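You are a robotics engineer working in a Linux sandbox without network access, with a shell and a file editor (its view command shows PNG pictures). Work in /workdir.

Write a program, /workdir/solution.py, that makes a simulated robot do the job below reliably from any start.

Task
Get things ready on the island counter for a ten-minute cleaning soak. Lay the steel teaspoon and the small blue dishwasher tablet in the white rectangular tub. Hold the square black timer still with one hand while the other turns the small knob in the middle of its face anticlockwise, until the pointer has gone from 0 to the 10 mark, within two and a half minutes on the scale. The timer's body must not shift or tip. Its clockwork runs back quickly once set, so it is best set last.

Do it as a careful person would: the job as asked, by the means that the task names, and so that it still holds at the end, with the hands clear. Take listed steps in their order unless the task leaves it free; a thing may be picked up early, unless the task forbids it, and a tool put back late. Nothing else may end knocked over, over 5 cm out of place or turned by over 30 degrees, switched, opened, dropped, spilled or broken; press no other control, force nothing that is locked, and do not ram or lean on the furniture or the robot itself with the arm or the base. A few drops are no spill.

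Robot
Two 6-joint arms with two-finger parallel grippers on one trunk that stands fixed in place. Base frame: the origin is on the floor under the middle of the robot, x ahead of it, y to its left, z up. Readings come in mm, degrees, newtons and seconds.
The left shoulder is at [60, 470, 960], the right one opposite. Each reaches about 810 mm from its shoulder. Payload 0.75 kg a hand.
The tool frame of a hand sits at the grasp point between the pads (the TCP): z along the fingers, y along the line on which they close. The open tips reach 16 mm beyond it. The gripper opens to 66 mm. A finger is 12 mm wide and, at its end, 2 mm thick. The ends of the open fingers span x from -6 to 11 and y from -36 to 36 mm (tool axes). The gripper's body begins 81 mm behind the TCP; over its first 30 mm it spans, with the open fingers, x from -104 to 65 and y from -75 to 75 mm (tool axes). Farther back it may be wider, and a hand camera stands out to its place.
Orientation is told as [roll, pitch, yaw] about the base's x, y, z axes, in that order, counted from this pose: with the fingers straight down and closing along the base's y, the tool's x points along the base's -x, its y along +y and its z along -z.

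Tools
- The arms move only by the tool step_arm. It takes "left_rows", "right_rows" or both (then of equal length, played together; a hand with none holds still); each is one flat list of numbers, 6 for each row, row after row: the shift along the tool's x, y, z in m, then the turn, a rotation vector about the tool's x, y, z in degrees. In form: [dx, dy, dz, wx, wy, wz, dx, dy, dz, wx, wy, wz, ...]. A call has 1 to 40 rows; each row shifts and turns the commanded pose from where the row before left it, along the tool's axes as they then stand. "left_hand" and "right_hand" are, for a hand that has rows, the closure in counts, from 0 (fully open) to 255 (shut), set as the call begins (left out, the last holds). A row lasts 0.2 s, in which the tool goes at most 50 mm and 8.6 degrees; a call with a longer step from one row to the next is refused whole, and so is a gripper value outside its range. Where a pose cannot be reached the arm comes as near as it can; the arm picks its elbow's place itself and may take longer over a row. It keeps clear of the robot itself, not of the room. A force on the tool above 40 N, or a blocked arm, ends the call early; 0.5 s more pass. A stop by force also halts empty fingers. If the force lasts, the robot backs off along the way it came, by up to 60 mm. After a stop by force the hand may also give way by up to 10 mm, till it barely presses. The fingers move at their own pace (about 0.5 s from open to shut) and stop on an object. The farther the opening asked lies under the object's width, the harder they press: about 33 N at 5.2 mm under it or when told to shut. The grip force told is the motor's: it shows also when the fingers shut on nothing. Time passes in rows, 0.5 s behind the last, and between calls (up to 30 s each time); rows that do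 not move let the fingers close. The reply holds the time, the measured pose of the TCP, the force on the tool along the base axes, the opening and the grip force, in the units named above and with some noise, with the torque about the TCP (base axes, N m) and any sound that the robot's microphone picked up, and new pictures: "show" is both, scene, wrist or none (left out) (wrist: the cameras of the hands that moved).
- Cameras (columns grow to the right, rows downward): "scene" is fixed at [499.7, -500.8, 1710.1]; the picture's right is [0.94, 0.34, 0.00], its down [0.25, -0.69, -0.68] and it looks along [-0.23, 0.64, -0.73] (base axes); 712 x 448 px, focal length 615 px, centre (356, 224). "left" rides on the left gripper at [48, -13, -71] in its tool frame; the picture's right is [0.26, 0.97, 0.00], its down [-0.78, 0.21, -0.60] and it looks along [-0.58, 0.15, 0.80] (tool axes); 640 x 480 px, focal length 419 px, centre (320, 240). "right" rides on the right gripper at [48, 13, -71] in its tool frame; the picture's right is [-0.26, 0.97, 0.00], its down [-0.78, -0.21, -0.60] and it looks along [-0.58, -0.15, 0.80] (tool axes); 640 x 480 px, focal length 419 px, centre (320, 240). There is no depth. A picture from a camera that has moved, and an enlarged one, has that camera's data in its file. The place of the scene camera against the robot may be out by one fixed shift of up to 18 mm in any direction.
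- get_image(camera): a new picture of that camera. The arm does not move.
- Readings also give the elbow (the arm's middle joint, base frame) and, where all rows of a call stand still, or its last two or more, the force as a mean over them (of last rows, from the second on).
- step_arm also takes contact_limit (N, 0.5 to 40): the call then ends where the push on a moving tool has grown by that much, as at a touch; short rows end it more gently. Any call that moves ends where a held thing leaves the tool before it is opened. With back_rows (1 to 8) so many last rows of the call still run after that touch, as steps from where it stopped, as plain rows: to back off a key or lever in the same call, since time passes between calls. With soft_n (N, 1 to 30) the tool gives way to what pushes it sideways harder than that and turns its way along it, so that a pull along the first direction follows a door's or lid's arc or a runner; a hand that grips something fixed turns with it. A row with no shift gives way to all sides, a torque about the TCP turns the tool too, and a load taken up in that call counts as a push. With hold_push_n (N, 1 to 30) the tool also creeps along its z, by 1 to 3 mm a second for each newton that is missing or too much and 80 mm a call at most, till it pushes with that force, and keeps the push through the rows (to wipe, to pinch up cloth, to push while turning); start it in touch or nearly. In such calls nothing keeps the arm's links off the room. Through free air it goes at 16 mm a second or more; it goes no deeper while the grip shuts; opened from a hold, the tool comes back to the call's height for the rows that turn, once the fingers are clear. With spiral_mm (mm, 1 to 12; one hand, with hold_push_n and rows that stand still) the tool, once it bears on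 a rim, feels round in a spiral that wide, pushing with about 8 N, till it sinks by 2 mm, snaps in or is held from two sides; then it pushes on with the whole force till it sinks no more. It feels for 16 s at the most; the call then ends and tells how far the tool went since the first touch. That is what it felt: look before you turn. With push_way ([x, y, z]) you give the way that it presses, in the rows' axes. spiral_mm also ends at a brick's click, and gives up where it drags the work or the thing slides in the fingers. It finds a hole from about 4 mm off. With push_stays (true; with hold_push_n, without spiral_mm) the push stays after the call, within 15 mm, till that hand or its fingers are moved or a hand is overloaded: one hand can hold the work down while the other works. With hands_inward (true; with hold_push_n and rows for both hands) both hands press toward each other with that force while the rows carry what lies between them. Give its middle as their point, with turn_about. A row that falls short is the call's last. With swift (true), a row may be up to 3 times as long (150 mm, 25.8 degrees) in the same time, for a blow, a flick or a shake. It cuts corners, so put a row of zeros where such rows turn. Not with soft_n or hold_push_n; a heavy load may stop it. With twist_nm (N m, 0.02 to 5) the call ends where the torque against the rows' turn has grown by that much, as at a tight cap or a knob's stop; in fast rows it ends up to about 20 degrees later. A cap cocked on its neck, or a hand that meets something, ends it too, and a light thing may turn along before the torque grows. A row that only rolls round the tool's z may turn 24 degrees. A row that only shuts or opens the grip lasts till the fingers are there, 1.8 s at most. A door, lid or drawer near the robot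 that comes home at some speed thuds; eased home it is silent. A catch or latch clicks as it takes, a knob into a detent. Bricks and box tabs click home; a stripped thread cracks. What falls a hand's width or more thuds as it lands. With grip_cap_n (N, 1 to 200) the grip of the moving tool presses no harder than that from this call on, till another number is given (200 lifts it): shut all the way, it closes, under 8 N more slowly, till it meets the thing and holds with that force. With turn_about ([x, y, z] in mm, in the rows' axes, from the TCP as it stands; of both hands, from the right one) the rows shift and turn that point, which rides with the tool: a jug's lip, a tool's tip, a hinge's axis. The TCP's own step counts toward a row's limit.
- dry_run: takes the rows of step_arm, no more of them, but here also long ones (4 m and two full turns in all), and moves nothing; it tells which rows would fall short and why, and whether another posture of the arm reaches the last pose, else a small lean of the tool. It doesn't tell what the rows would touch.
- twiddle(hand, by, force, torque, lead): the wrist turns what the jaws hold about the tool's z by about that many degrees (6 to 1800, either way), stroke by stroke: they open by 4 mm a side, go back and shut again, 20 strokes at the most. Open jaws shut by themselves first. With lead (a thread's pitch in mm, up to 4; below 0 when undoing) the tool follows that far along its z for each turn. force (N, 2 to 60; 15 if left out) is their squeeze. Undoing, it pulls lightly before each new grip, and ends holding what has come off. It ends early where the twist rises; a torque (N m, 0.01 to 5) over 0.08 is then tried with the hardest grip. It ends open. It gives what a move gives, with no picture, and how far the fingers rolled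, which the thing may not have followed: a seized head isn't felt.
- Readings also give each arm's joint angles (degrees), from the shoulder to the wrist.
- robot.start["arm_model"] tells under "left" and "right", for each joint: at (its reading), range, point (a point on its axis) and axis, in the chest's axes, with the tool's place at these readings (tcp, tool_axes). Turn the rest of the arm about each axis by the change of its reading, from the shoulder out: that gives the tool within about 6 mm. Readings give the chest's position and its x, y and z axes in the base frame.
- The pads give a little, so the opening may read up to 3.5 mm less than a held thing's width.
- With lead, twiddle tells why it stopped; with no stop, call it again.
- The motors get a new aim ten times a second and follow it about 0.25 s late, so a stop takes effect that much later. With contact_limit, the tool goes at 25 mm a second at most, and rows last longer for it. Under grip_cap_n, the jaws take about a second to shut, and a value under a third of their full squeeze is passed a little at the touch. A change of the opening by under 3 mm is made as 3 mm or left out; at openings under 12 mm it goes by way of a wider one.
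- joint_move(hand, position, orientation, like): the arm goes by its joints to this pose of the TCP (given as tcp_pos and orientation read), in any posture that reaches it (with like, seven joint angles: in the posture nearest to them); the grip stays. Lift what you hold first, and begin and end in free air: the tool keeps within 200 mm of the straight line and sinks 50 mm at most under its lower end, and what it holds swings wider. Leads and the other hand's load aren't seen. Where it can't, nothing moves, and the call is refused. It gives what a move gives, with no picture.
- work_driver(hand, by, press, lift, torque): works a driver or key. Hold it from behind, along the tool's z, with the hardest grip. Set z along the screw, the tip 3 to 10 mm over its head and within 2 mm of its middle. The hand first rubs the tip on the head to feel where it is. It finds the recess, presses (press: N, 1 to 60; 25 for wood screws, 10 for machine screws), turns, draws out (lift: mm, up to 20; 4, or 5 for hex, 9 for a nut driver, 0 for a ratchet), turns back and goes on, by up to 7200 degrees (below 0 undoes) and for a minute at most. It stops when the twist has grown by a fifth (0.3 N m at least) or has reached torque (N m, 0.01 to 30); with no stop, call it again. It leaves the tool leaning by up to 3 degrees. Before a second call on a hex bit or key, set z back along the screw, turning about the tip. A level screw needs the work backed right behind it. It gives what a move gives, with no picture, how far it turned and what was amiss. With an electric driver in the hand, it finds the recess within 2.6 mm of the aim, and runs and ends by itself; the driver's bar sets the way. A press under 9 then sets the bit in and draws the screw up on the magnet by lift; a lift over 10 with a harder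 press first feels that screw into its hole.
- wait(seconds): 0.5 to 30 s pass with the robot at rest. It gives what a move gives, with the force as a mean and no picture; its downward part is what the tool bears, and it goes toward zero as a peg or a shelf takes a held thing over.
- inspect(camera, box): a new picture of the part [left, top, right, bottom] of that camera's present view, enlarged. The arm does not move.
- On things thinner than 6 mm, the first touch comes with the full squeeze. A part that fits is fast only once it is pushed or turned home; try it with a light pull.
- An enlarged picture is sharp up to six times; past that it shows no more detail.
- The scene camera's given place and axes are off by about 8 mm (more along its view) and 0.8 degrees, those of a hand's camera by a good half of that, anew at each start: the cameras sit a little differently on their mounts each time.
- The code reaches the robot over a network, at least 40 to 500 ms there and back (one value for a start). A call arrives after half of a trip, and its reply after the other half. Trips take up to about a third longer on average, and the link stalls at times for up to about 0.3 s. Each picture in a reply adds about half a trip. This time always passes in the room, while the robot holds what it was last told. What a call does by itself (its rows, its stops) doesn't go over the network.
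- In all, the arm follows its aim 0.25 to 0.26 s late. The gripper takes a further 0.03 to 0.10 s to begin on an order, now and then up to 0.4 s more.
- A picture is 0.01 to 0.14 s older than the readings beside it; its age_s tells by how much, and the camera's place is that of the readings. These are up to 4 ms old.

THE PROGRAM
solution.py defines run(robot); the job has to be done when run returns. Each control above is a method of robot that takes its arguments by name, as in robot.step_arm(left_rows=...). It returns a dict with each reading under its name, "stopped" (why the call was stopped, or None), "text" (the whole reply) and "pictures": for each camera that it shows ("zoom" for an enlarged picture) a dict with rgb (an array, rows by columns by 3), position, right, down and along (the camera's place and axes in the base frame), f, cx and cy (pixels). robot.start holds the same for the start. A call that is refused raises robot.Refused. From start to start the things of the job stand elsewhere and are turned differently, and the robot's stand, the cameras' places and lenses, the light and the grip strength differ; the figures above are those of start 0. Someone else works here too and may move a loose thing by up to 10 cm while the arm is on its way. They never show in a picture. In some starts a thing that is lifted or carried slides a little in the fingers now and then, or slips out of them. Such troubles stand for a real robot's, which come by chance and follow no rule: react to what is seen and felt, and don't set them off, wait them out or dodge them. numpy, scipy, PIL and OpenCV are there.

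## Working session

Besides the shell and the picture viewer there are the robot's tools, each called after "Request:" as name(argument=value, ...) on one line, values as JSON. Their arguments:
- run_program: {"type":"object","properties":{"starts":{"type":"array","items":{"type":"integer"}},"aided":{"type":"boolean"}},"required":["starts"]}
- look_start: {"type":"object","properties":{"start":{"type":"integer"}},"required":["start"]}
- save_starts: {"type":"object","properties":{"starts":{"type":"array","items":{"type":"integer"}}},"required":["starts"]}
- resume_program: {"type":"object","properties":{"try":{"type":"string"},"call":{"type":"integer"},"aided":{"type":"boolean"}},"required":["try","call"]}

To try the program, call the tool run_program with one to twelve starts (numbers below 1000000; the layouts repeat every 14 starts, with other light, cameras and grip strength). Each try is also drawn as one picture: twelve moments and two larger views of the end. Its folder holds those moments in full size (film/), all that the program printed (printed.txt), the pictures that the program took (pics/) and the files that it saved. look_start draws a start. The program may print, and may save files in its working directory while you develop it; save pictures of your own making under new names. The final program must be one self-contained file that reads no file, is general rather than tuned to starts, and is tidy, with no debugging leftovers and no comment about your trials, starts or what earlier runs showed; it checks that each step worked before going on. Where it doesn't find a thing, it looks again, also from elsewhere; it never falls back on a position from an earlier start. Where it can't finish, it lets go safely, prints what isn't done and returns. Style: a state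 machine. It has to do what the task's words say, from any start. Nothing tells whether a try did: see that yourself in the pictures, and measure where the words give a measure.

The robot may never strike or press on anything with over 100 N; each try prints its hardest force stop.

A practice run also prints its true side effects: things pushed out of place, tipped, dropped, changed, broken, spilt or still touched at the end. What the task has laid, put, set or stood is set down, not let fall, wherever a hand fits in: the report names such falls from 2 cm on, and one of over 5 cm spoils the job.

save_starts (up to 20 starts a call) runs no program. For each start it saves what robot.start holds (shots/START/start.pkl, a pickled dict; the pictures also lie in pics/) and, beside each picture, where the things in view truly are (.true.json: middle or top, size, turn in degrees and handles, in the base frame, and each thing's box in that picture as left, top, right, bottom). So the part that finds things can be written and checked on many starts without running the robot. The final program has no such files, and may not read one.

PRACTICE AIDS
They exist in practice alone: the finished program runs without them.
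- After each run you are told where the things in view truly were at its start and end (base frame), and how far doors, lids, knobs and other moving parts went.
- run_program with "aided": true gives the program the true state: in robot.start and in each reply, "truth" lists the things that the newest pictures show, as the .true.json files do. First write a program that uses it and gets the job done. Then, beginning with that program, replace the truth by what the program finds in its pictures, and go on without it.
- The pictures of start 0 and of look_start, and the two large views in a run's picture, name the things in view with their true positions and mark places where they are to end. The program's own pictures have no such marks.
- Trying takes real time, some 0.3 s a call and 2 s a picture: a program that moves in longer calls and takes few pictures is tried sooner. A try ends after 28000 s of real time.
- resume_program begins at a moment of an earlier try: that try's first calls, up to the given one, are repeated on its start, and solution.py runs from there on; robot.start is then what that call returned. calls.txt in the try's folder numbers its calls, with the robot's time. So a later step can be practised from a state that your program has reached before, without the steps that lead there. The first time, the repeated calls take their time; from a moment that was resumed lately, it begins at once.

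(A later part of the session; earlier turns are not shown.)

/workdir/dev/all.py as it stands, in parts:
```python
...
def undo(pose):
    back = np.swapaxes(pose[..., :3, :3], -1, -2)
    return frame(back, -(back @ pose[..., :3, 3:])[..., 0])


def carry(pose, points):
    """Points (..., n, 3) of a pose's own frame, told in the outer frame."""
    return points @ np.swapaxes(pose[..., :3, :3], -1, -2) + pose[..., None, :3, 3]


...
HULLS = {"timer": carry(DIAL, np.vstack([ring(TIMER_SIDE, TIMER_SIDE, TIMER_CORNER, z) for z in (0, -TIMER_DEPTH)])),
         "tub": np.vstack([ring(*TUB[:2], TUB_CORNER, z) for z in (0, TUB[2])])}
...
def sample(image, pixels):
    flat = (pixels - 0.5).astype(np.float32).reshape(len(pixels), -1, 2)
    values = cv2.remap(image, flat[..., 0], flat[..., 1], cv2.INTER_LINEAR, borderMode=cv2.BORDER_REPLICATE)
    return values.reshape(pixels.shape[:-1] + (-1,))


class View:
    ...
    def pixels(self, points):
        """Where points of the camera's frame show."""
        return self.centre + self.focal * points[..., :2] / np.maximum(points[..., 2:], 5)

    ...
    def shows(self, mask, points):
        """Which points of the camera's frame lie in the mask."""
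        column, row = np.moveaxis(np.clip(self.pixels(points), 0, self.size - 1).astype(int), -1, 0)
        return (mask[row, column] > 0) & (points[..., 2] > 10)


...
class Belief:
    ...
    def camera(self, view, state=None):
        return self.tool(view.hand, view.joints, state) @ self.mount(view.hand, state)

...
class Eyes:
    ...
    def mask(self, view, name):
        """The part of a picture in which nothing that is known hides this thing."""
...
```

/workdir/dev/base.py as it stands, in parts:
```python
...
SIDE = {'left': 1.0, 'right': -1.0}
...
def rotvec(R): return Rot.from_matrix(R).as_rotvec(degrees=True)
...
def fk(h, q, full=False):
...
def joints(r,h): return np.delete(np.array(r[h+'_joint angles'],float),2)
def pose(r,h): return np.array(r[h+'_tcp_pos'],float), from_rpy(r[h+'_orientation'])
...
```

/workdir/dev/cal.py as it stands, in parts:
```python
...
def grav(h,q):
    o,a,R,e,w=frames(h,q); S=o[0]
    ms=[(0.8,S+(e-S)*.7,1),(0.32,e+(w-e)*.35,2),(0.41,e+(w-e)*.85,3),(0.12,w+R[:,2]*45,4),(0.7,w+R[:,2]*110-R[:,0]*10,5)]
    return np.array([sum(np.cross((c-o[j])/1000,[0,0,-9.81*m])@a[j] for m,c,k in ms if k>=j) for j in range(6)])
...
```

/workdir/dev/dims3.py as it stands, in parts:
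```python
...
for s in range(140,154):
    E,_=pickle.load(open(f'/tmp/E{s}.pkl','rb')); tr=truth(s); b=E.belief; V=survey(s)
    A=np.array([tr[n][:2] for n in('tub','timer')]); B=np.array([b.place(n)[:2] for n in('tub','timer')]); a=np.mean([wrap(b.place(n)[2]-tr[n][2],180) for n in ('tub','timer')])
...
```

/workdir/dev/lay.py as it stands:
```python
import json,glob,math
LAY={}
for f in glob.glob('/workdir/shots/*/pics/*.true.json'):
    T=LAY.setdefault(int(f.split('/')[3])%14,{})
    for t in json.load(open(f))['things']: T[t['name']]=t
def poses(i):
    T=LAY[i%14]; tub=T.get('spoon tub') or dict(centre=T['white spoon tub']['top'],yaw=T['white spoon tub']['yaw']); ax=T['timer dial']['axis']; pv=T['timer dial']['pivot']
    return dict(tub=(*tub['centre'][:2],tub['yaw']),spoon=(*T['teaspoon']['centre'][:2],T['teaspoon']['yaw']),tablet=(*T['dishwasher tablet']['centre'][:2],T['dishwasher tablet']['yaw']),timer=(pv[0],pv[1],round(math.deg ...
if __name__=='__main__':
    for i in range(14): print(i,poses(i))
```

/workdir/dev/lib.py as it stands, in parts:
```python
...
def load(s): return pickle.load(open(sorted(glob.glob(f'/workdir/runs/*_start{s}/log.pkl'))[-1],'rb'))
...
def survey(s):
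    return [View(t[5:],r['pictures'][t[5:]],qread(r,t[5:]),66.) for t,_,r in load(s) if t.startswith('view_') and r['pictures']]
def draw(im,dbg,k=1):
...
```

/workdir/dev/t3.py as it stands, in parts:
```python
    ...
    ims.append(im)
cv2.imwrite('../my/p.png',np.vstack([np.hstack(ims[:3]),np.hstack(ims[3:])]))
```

Request:
run_program(starts=[141,143,146])

```text
start 141: the program crashed; ended at 306 s after 144 calls; force stops 0; side effects: none; picture: runs/011_start141/film.png
truly, at the start (base frame, mm): teaspoon middle [380.0, 30.0, 955.0], turned 0.0 degrees; white spoon tub top [666.0, 64.0, 954.0], turned 94.0 degrees; dishwasher tablet middle [431.0, 110.0, 958.0], turned -5.0 degrees; visual timer middle [410.0, -105.0, 1048.0], turned 126.0 degrees; timer dial middle [446.0, -79.0, 1048.0], turned to 0.0 degrees (shut 0.0, open 330.0); spoon tub middle [666.0, 64.0, 984.0], turned 94.0 degrees
truly, at the end (base frame, mm): teaspoon middle [380.0, 30.0, 955.0], turned 0.0 degrees; white spoon tub top [666.0, 64.0, 954.0], turned 94.0 degrees; dishwasher tablet middle [431.0, 110.0, 958.0], turned -5.0 degrees; visual timer middle [410.0, -105.0, 1048.0], turned 126.0 degrees; timer dial middle [446.0, -79.0, 1048.0], turned to 0.0 degrees (shut 0.0, open 330.0); spoon tub middle [666.0, 64.0, 984.0], turned 94.0 degrees; island baking cupboard top drawer middle [660.0, 93.0, 811.0], slid to 0.0 (shut 0.0, open 225.0)
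truly, parts that move: timer dial turns from 0 (shut) to 330 (open) degrees: 0 at the start, 0 to 0 on the way, 0 at the end; island baking cupboard top drawer slides from 0 (shut) to 225 (open) mm: 0 at the start, 0 to 0 on the way, 0 at the end
left [ 409.1  408.5 1340.8] [0.  1.  0.2 0.  0.1 0.1] None 5.9
right [ 409.1 -408.5 1340.8] [ 0.2  0.4 -0.1 -0.2  0.4 -0.2] None 7.1
left [ 702.4  522.3 1145.3] [ 0.2  0.4 -0.1  0.1  0.7 -0.1] None 104.2
right [ 702.4 -522.3 1145.3] [ 0.1  0.2  0.3  0.2  0.2 -0.1] None 106.3
left [ 617.4  326.2 1144.9] [-0.1  2.6 -0.1 -0.4  0.2 -0.1] None 205.6
right [ 617.4 -326.2 1144.9] [-0.1  2.6 -0.2 -0.8  0.1  0.3] None 208.5
Traceback (most recent call last):
  File "solution.py", line 119, in run
    r=robot.joint_move(hand=h,position=[float(v) for v in p],orientation=[float(v) for v in to_rpy(R)],like=[float(v) for v in np.insert(q,2,0)]); d.rec('jm',r); d.cmd[h]=(p,R)
Refused: it found no way there; nothing moved

start 143: the program crashed; ended at 264 s after 144 calls; force stops 0; side effects: none; picture: runs/011_start143/film.png
truly, at the start (base frame, mm): teaspoon middle [384.0, 56.0, 956.0], turned 18.0 degrees; white spoon tub top [632.0, 17.0, 954.0], turned -1.0 degrees; dishwasher tablet middle [415.0, -105.0, 958.0], turned -92.0 degrees; visual timer middle [506.0, -160.0, 1048.0], turned -92.0 degrees; timer dial middle [462.0, -159.0, 1048.0], turned to 0.0 degrees (shut 0.0, open 330.0); spoon tub middle [632.0, 17.0, 984.0], turned -1.0 degrees
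truly, at the end (base frame, mm): teaspoon middle [384.0, 56.0, 956.0], turned 18.0 degrees; white spoon tub top [632.0, 17.0, 954.0], turned -1.0 degrees; dishwasher tablet middle [415.0, -105.0, 958.0], turned -92.0 degrees; visual timer middle [506.0, -160.0, 1048.0], turned -92.0 degrees; timer dial middle [462.0, -159.0, 1048.0], turned to 0.0 degrees (shut 0.0, open 330.0); spoon tub middle [632.0, 17.0, 984.0], turned -1.0 degrees; island baking cupboard top drawer middle [660.0, 43.0, 811.0], slid to 0.0 (shut 0.0, open 225.0)
truly, parts that move: timer dial turns from 0 (shut) to 330 (open) degrees: 0 at the start, 0 to 0 on the way, 0 at the end; island baking cupboard top drawer slides from 0 (shut) to 225 (open) mm: 0 at the start, 0 to 0 on the way, 0 at the end
left [ 409.1  408.5 1340.8] [ 0.   0.9 -0.4  0.1  0.3  0. ] None 4.6
right [ 409.1 -408.5 1340.8] [-0.1  0.9  0.8  0.   0.   0. ] None 5.5
left [ 702.4  522.3 1145.3] [ 0.1  0.2  0.2  0.4  0.4 -0.4] None 89.5
right [ 702.4 -522.3 1145.3] [ 0.1  0.3  0.   0.2  0.6 -0.4] None 91.4
left [ 617.4  326.2 1144.9] [ 0.   2.3  0.1 -0.6 -0.1  0.2] None 177.5
right [ 617.4 -326.2 1144.9] [ 0.   2.4  0.  -0.6  0.   0. ] None 180.1
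Traceback (most recent call last):
  File "solution.py", line 119, in run
    r=robot.joint_move(hand=h,position=[float(v) for v in p],orientation=[float(v) for v in to_rpy(R)],like=[float(v) for v in np.insert(q,2,0)]); d.rec('jm',r); d.cmd[h]=(p,R)
Refused: it found no way there; nothing moved

start 146: the program crashed; ended at 241 s after 144 calls; force stops 0; side effects: none; picture: runs/011_start146/film.png
truly, at the start (base frame, mm): teaspoon middle [383.0, -53.0, 956.0], turned -30.0 degrees; white spoon tub top [595.0, 45.0, 954.0], turned -90.0 degrees; dishwasher tablet middle [356.0, -186.0, 958.0], turned -45.0 degrees; visual timer middle [579.0, -151.0, 1048.0], turned 176.0 degrees; timer dial middle [582.0, -107.0, 1048.0], turned to 0.0 degrees (shut 0.0, open 330.0); spoon tub middle [595.0, 45.0, 984.0], turned -90.0 degrees
truly, at the end (base frame, mm): teaspoon middle [383.0, -53.0, 956.0], turned -30.0 degrees; white spoon tub top [595.0, 45.0, 954.0], turned -90.0 degrees; dishwasher tablet middle [356.0, -186.0, 958.0], turned -45.0 degrees; visual timer middle [579.0, -151.0, 1048.0], turned 176.0 degrees; timer dial middle [582.0, -107.0, 1048.0], turned to 0.0 degrees (shut 0.0, open 330.0); spoon tub middle [595.0, 45.0, 984.0], turned -90.0 degrees; island baking cupboard top drawer middle [660.0, 43.0, 811.0], slid to 0.0 (shut 0.0, open 225.0); muffin cup middle [560.0, 53.0, 801.0], turned -180.0 degrees; muffin cup middle [659.0, 53.0, 801.0], turned -180.0 degrees; muffin cup middle [759.0, 55.0, 801.0], turned -180.0 degrees
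truly, parts that move: timer dial turns from 0 (shut) to 330 (open) degrees: 0 at the start, 0 to 0 on the way, 0 at the end; island baking cupboard top drawer slides from 0 (shut) to 225 (open) mm: 0 at the start, 0 to 0 on the way, 0 at the end
left [ 409.1  408.5 1340.8] [0.1 0.  0.4 0.  0.  0. ] None 4.2
right [ 409.1 -408.5 1340.8] [-0.1  1.1  0.3  0.   0.2  0. ] None 5.0
left [ 702.4  522.3 1145.3] [ 0.1  0.5 -0.4  0.6  0.8 -0.6] None 81.9
right [ 702.4 -522.3 1145.3] [ 0.1  0.5 -0.4  0.7  0.8 -0.6] None 83.7
left [ 617.4  326.2 1144.9] [ 0.   2.2  0.3 -0.6 -0.3  0. ] None 162.5
right [ 617.4 -326.2 1144.9] [-0.1  2.5  0.  -0.9  0.   0.5] None 165.0
Traceback (most recent call last):
  File "solution.py", line 119, in run
    r=robot.joint_move(hand=h,position=[float(v) for v in p],orientation=[float(v) for v in to_rpy(R)],like=[float(v) for v in np.insert(q,2,0)]); d.rec('jm',r); d.cmd[h]=(p,R)
Refused: it found no way there; nothing moved
```

```bash
cd /workdir/dev; cat > play.py <<'EOF'
from base import *
from cal import grav
np.set_printoptions(precision=2)
O=pickle.load(open('../runs/011_start143/steps.pkl','rb'))
prev=O[46][0]
for q,n,m,t,F in O[46:80]:
    print(n,f'{t:6.1f}',q-prev,' e',m['left']-q); prev=q
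EOF
python play.py
```

```text
0   91.4 [0. 0. 0. 0. 0. 0.]  e [ 0.1  0.4  0.2  0.4  0.3 -0.4]
3   92.8 [-0.34 -4.2  -0.11 -5.    4.18 -0.24]  e [ 0.04  2.2   0.61  0.2  -0.38 -0.06]
2   94.5 [-0.22  0.52 -0.05  0.44 -0.9  -0.02]  e [ 0.27  1.59  0.76 -0.33  0.63  0.06]
2   95.6 [ 0.37  0.89  0.03  0.83 -0.89  0.23]  e [-0.2   0.69  0.73 -0.16  0.12 -0.07]
6   98.1 [ 0.18  0.9  -0.67  0.64 -0.69  0.18]  e [-0.08  0.19  0.89 -0.3   0.2  -0.05]
2   99.3 [0. 0. 0. 0. 0. 0.]  e [-0.08  0.19  0.79 -0.3   0.2  -0.05]
2  101.0 [-0.   -1.4   0.96  0.88  0.62 -0.36]  e [-0.07  1.59 -0.17  0.02  0.09 -0.19]
6  102.9 [-0.31  0.67 -0.17  0.54 -0.05 -0.19]  e [ 0.24  0.93  0.7  -0.22 -0.07  0.1 ]
6  105.5 [ 0.06  0.75  0.21 -0.11 -0.2   0.28]  e [ 0.08  0.28  0.39  0.2  -0.27 -0.19]
3  106.8 [-5.   -1.33  3.97 -3.8  -3.91  1.57]  e [ 0.27  1.71 -0.08  0.19  0.74 -0.05]
6  109.3 [0. 0. 0. 0. 0. 0.]  e [ 0.27  1.71  0.12  0.09  0.44 -0.05]
2  110.5 [ 0.74  0.45 -0.29  1.01  0.05 -0.01]  e [ 0.04  1.25  0.31  0.08  0.59 -0.24]
2  112.2 [ 0.57  0.16 -0.78 -1.01  0.46  0.02]  e [-0.13  1.1   0.48  0.49  0.23 -0.26]
6  114.1 [ 0.82 -0.02 -0.63  0.7   0.8  -0.7 ]  e [-0.05  1.12  0.02 -0.01  0.64  0.24]
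4  116.2 [ 3.3   1.53  3.17 -2.27 -6.76  2.19]  e [-0.05  0.59 -0.46  0.47  0.8  -0.25]
6  118.2 [0. 0. 0. 0. 0. 0.]  e [-0.05  0.59 -0.36  0.47  0.8  -0.25]
6  120.7 [-0.16  0.22 -1.05  1.69  1.41 -0.79]  e [ 0.11  0.47  0.7  -0.42  0.29  0.34]
2  121.9 [-0.18  0.22 -0.56  1.27  0.73  0.2 ]  e [ 0.29  0.26  1.16 -0.29 -0.24  0.25]
2  123.6 [-0.03 -0.1  -0.43  0.65  0.44 -0.69]  e [ 0.22  0.36  1.39 -0.14 -0.18  0.34]
2  124.8 [-0.64  1.2   0.83  1.4   1.07 -0.68]  e [ 0.17  0.05  0.56 -0.04 -0.35  0.21]
6  127.3 [0. 0. 0. 0. 0. 0.]  e [ 0.17  0.05  0.86 -0.04 -0.35  0.21]
6  129.2 [-0.05  0.13  1.17  0.38  1.91  1.62]  e [ 0.12  0.23  0.29 -0.11 -0.25 -0.11]
6  131.7 [ 0.62  0.13 -0.97  0.35  0.27 -0.46]  e [ 0.1   0.4   0.85 -0.26  0.18  0.46]
6  133.7 [ 0.48  1.2  -3.35  0.19 -4.35  0.46]  e [-0.28  0.2   1.11  0.45  0.42 -0.01]
2  135.4 [ 0.47  0.57  1.58 -1.81  0.16  1.14]  e [ 0.06  0.53 -0.37  0.26  0.37 -0.15]
2  136.5 [0. 0. 0. 0. 0. 0.]  e [ 0.06  0.53 -0.27  0.26  0.37 -0.15]
6  139.1 [-0.45 -0.32 -0.1   0.54  0.9  -0.68]  e [ 0.31  0.85  0.33 -0.38 -0.13  0.43]
2  140.2 [-0.67 -0.25 -0.41 -0.03  1.37 -0.88]  e [ 0.18  1.2   0.23  0.35  0.3  -0.29]
2  141.9 [-1.13  0.83 -1.24  1.05  1.1  -0.07]  e [ 0.21  0.68  0.38  0.    0.1  -0.02]
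6  143.9 [-1.6   4.61 -4.04 -2.27 -0.14  2.11]  e [ 0.2   0.37  0.82  0.07  0.24 -0.13]
6  146.4 [0. 0. 0. 0. 0. 0.]  e [ 0.2   0.47  0.62  0.07  0.24 -0.13]
6  148.4 [-0.29 -1.04  1.84 -0.92 -1.62 -1.93]  e [0.19 1.41 0.08 0.39 0.27 0.5 ]
3  150.3 [-1.21  0.88  0.97 -3.04  2.31  5.28]  e [ 0.1   0.53  0.51  0.12 -0.25 -0.28]
6  152.2 [ 3.68 -1.01  2.97 -1.74  2.52 -1.4 ]  e [-0.18  1.55  0.35  0.16 -0.26  0.32]
```

```bash
cd /workdir/dev; cat > play.py <<'EOF'
from base import *
from cal import grav
from scipy.optimize import least_squares
np.set_printoptions(precision=2)
for s in (141,143,146):
  O=pickle.load(open(f'../runs/011_start{s}/steps.pkl','rb'))
  for h in SIDE:
    for b in range(3):
        S=O[46*b:46*b+46]; C=np.array([o[0] for o in S]); M=np.array([o[2][h] for o in S])
        f=lambda x:(np.clip(M[:-1],C[1:]+x[:6]-np.abs(x[6:]),C[1:]+x[:6]+np.abs(x[6:]))-M[1:])
        x=least_squares(lambda x:f(x).ravel(),np.r_[(M-C).mean(0),(M-C).std(0)]).x; r=f(x)
        e=np.array([fk(h,m+d)[0]-fk(h,m)[0] for m,d in zip(M[1:],r)])
        F=np.array([np.linalg.norm(o[4][h]) for o in S])
        print(s,h[0],b,'c',x[:6],'half',np.abs(x[6:]),'rms',r.std(0),'tcp',e.std(0),'Fmax',F.max().round(),grav(h,C.mean(0))[1:5] if s==141 and h=='left' else '')
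EOF
python play.py; python - <<'EOF'
from base import *
L=pickle.load(open('../runs/011_start143/log.pkl','rb'))
for t,c,r in L[53:66]:
    p,R=pose(r,'left'); p2,R2=fk('left',joints(r,'left')); print(p-p2,rotvec(R@R2.T).round(2).tolist(),p-c['left'][0])
print(L[60][2]['text'])
EOF
```

```text
141 l 0 c [ 0.1   0.73  0.1  -0.03  0.24  0.07] half [0.17 0.73 0.34 0.19 0.12 0.19] rms [0.17 0.15 0.3  0.19 0.18 0.14] tcp [0.79 0.8  1.13] Fmax 28.0 [3.39 2.95 0.03 0.6 ]
141 l 1 c [0.06 1.53 0.54 0.06 0.25 0.11] half [0.11 1.3  0.28 0.18 0.24 0.15] rms [0.06 0.14 0.34 0.22 0.25 0.21] tcp [0.49 0.63 1.99] Fmax 32.0 [8.4  4.37 0.26 0.62]
141 l 2 c [ 0.09  1.27  0.57 -0.29 -0.1  -0.21] half [0.14 1.05 0.42 0.19 0.2  0.18] rms [0.07 0.1  0.17 0.18 0.16 0.23] tcp [0.49 0.6  1.3 ] Fmax 22.0 [ 6.99  4.27 -0.6   0.16]
141 r 0 c [ 0.1   0.85  0.04 -0.03  0.39  0.06] half [0.16 0.81 0.34 0.16 0.17 0.23] rms [0.15 0.15 0.24 0.18 0.2  0.17] tcp [0.86 0.61 0.93] Fmax 28.0 
141 r 1 c [0.06 1.59 0.28 0.11 0.37 0.02] half [0.15 1.19 0.32 0.17 0.22 0.25] rms [0.08 0.1  0.3  0.23 0.21 0.22] tcp [0.43 0.67 1.74] Fmax 31.0 
141 r 2 c [ 0.07  1.25  0.72 -0.21 -0.12 -0.26] half [0.17 1.09 0.34 0.2  0.24 0.15] rms [0.08 0.11 0.19 0.23 0.17 0.25] tcp [0.51 0.59 1.05] Fmax 22.0 
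143 l 0 c [ 0.17  0.83  0.02 -0.1   0.42  0.11] half [0.14 0.68 0.3  0.16 0.18 0.19] rms [0.18 0.15 0.29 0.18 0.2  0.13] tcp [0.8  0.59 1.05] Fmax 27.0 
143 l 1 c [0.08 1.37 0.38 0.09 0.24 0.06] half [0.16 1.07 0.38 0.21 0.23 0.19] rms [0.08 0.12 0.3  0.18 0.24 0.14] tcp [0.45 0.76 1.8 ] Fmax 28.0 
143 l 2 c [ 0.09  1.19  0.75 -0.27 -0.15 -0.17] half [0.16 1.02 0.51 0.18 0.2  0.22] rms [0.12 0.11 0.26 0.22 0.19 0.31] tcp [0.6  0.94 1.69] Fmax 19.0 
143 r 0 c [ 0.05  0.8  -0.04 -0.02  0.34 -0.  ] half [0.14 0.72 0.28 0.15 0.14 0.19] rms [0.13 0.16 0.31 0.18 0.26 0.13] tcp [0.82 0.62 0.95] Fmax 28.0 
143 r 1 c [ 0.03  1.64  0.39  0.18  0.28 -0.02] half [0.12 1.43 0.26 0.19 0.27 0.19] rms [0.08 0.14 0.29 0.2  0.28 0.16] tcp [0.6  0.8  2.23] Fmax 31.0 
143 r 2 c [ 0.07  1.28  0.59 -0.24 -0.1  -0.21] half [0.11 1.14 0.43 0.1  0.31 0.06] rms [0.12 0.15 0.3  0.21 0.18 0.28] tcp [0.68 1.02 1.85] Fmax 22.0 
146 l 0 c [ 0.17  0.83  0.09 -0.06  0.36  0.1 ] half [0.14 0.68 0.36 0.22 0.12 0.18] rms [0.14 0.13 0.26 0.17 0.21 0.13] tcp [0.75 0.69 0.79] Fmax 26.0 
146 l 1 c [0.06 1.57 0.44 0.08 0.23 0.07] half [0.13 1.19 0.19 0.19 0.25 0.26] rms [0.08 0.11 0.31 0.19 0.25 0.18] tcp [0.53 0.76 2.03] Fmax 30.0 
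146 l 2 c [ 0.09  1.2   0.66 -0.28 -0.12 -0.25] half [0.12 1.01 0.31 0.11 0.2  0.15] rms [0.08 0.09 0.16 0.23 0.16 0.27] tcp [0.48 0.66 1.11] Fmax 20.0 
146 r 0 c [ 0.11  0.86  0.02 -0.07  0.38  0.08] half [0.15 0.81 0.42 0.17 0.18 0.16] rms [0.2  0.14 0.29 0.26 0.2  0.15] tcp [0.8  0.79 1.18] Fmax 26.0 
146 r 1 c [0.01 1.53 0.51 0.12 0.18 0.  ] half [0.15 1.32 0.36 0.27 0.19 0.16] rms [0.08 0.16 0.29 0.23 0.24 0.24] tcp [0.47 0.81 1.87] Fmax 31.0 
146 r 2 c [ 0.07  1.29  0.59 -0.32 -0.08 -0.21] half [0.14 1.16 0.38 0.1  0.24 0.16] rms [0.07 0.1  0.23 0.22 0.19 0.27] tcp [0.49 0.6  1.19] Fmax 23.0 
[0.3 0.1 0. ] [0.03, -0.1, 0.0] [  4.5  -1.4 -24.3]
[-0.2  0.4  0.1] [-0.05, -0.03, 0.09] [  1.4   3.1 -13.2]
[0.1 0.1 0.2] [-0.05, -0.04, -0.02] [-0.4  1.8 -9.2]
[ 0.2 -0.  -0.6] [-0.05, 0.06, -0.02] [-0.2  1.7 -9.2]
[ 0.1 -0.3 -0.7] [-0.03, 0.05, 0.0] [  5.7   0.5 -17.1]
[ 0.1 -0.3 -0.4] [-0.01, -0.04, 0.02] [  3.2  -2.4 -15.6]
[-0.1 -0.   0. ] [0.03, -0.01, 0.04] [ 1.3 -1.6 -5.6]
[ 0.3 -0.4 -0.4] [0.04, -0.04, -0.03] [  5.   -2.7 -20.7]
[-0.1  0.1 -0.2] [-0.04, -0.06, 0.08] [  5.   -2.2 -21.2]
[0.1 0.3 0.1] [-0.02, -0.03, 0.09] [  2.6   0.5 -17.7]
[-0.1 -0.   0.3] [-0.01, -0.13, 0.06] [  2.5   0.7 -16.7]
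[ 0.  -0.7  0.3] [-0.01, -0.14, -0.06] [  2.3   0.6 -13.8]
[0.  0.6 0.1] [0.03, 0.0, 0.03] [ 0.7  1.1 -5.5]
time_s: 106.8
left_tcp_pos: [687.2, 589.3, 1137.8]
left_orientation: [-0.8, -55.7, 29.0]
left_ft_force: [19.8, 1.0, 9.0]
left_moment: [-0.17, 0.34, 0.18]
left_opening: 65.9
left_grip_force: 0.1
left_joint angles: [-5.0, 26.5, 0.0, 54.1, -25.4, 48.9, 31.4]
left_elbow: [246.9, 486.1, 1201.9]
right_tcp_pos: [688.8, -590.5, 1134.6]
right_orientation: [1.1, -55.6, -29.1]
right_ft_force: [21.8, -2.0, 8.5]
right_moment: [0.16, 0.37, -0.14]
right_opening: 65.9
right_grip_force: 0.1
right_joint angles: [-5.2, 26.9, 0.0, 54.1, -25.1, 48.5, 31.2]
right_elbow: [248.1, -487.0, 1200.9]
left joints allow a turn about the tool's z of: [200.0, -140.0]
right joints allow a turn about the tool's z of: [140.0, -200.0]
chest position: [0.1, 0.0, 960.1]
chest axes: [[1.0, 0.0, 0.0], [0.0, 1.0, 0.0], [0.0, 0.0, 1.0]]
```

```bash
cd /workdir/dev; cat > ortho.py <<'EOF'
from lib import *
ims=[]
for s in range(140,154):
    E,_=pickle.load(open(f'/tmp/E{s}.pkl','rb'))
    G=np.stack(np.meshgrid(np.arange(480,-420,-2.),np.arange(900,200,-2.)),-1); P=np.dstack([G[...,1],G[...,0],G[...,0]*0+950])
    S=[]
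    for v in survey(s):
        p=carry(undo(E.belief.camera(v)),P); c=sample(v.rgb,v.pixels(p)); c[~v.shows(E.mask(v,'spoon'),p)]=np.nan; S.append(c)
    im=np.nan_to_num(np.nanmin(S,0))[:,:,::-1].astype(np.uint8).copy()
    for n in ('tub','timer'):
        q=carry(E.belief.pose(n),HULLS[n]); cv2.polylines(im,[cv2.convexHull(np.int32(np.c_[(480-q[:,1])/2,(900-q[:,0])/2]))],True,(0,0,255))
    cv2.putText(im,str(s%14),(5,20),0,.7,(0,255,0),2); ims.append(im)
ims+=[im*0]*2
cv2.imwrite('../my/p.png',np.vstack([np.hstack(ims[k:k+4]) for k in (0,4,8,12)]))
EOF
python ortho.py 2>/dev/null
```

```text
(no output)
```

View /workdir/my/p.png

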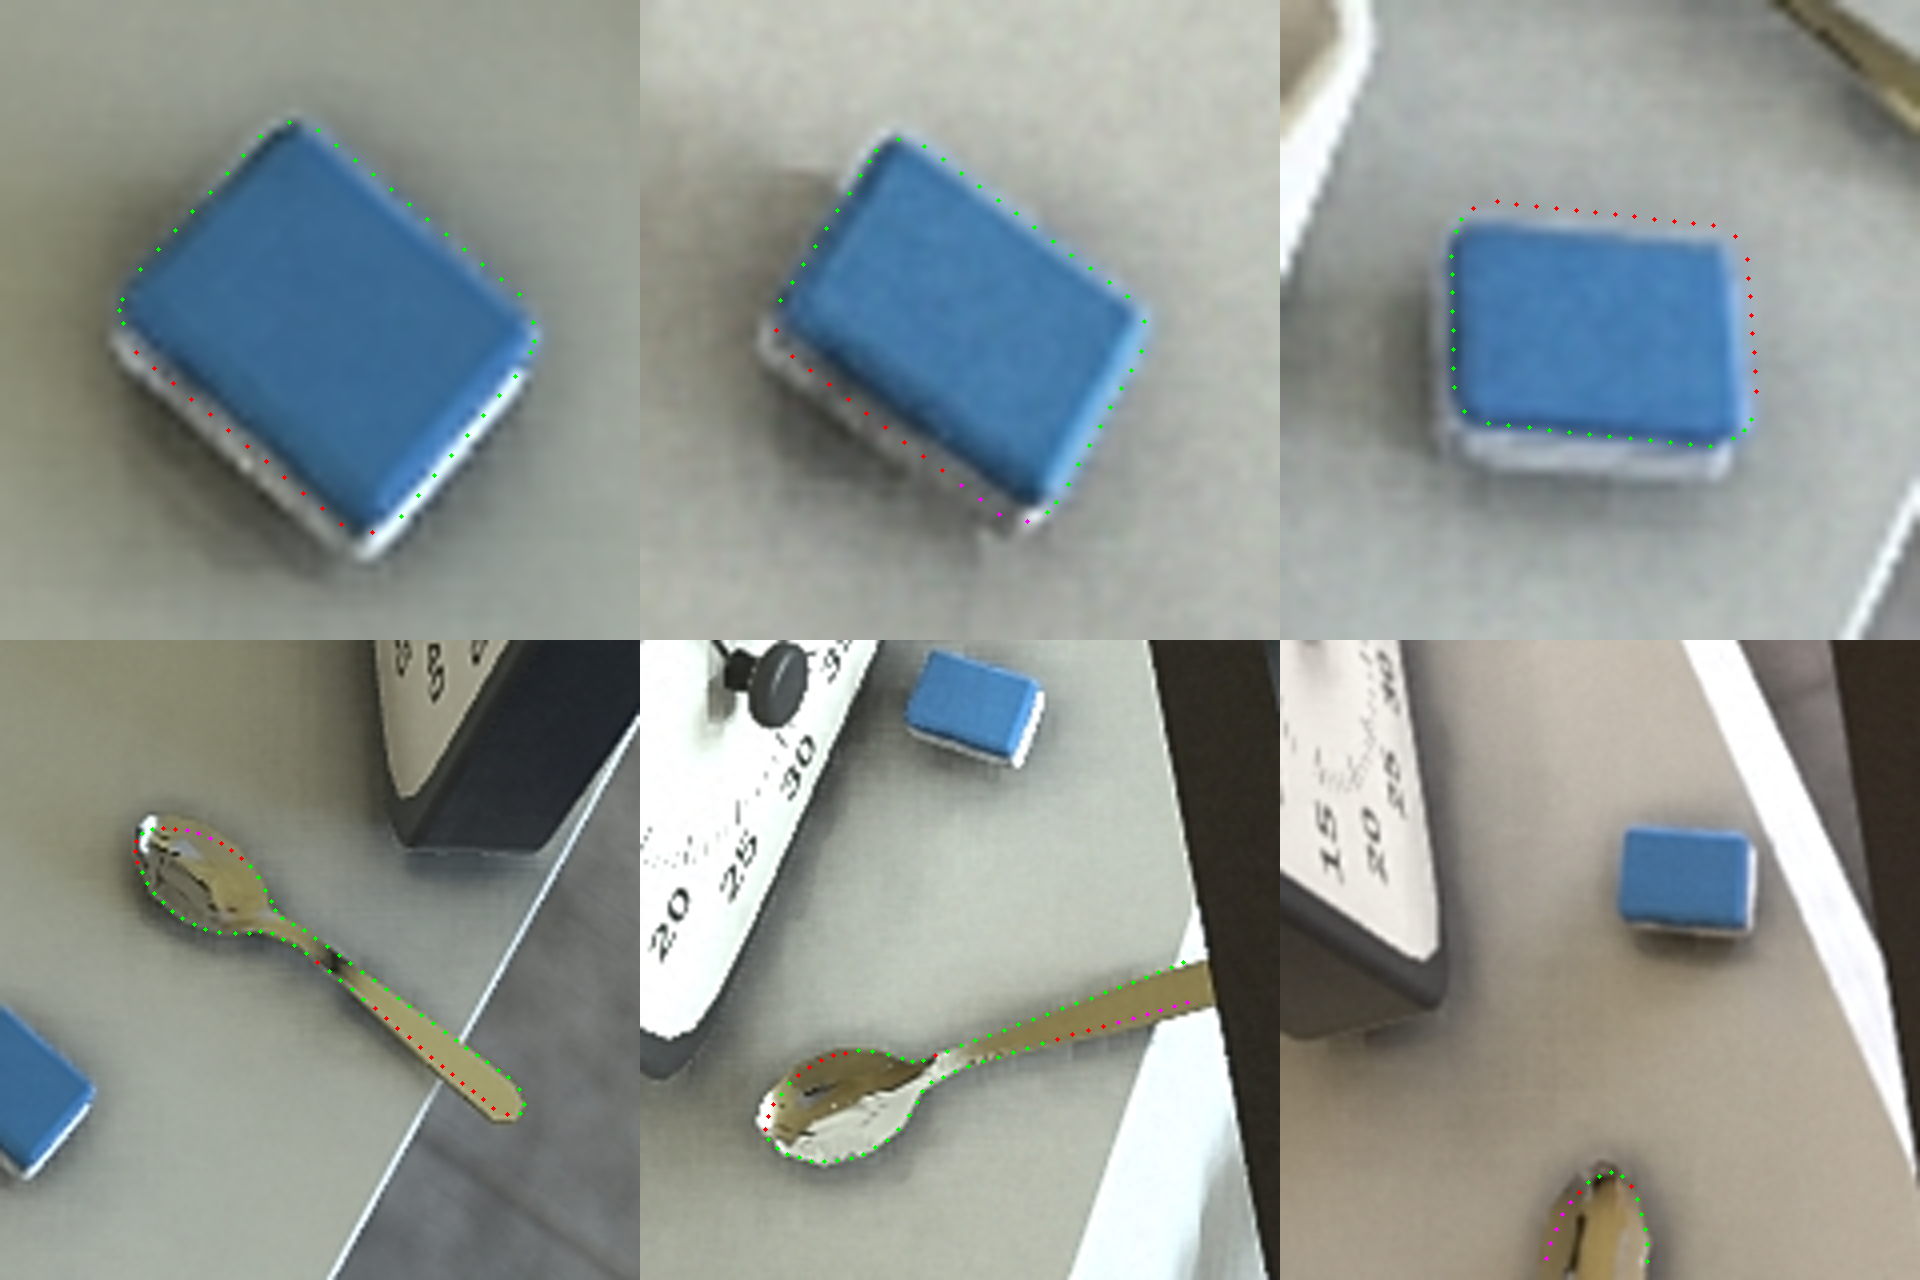

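```bash
cd /workdir/dev; python - <<'EOF'
s=open('lib.py').read()
s=s.replace("for t,_,r in load(s) if t.startswith('view_')","for t,_,r in pickle.load(open(sorted(glob.glob(f'/workdir/runs/*_start{s}/log.pkl'))[0],'rb')) if t.startswith('view_')")
open('lib.py','w').write(s)
EOF
rm ../my/p.png; python -W ignore ortho.py
```

```text
(no output)
```

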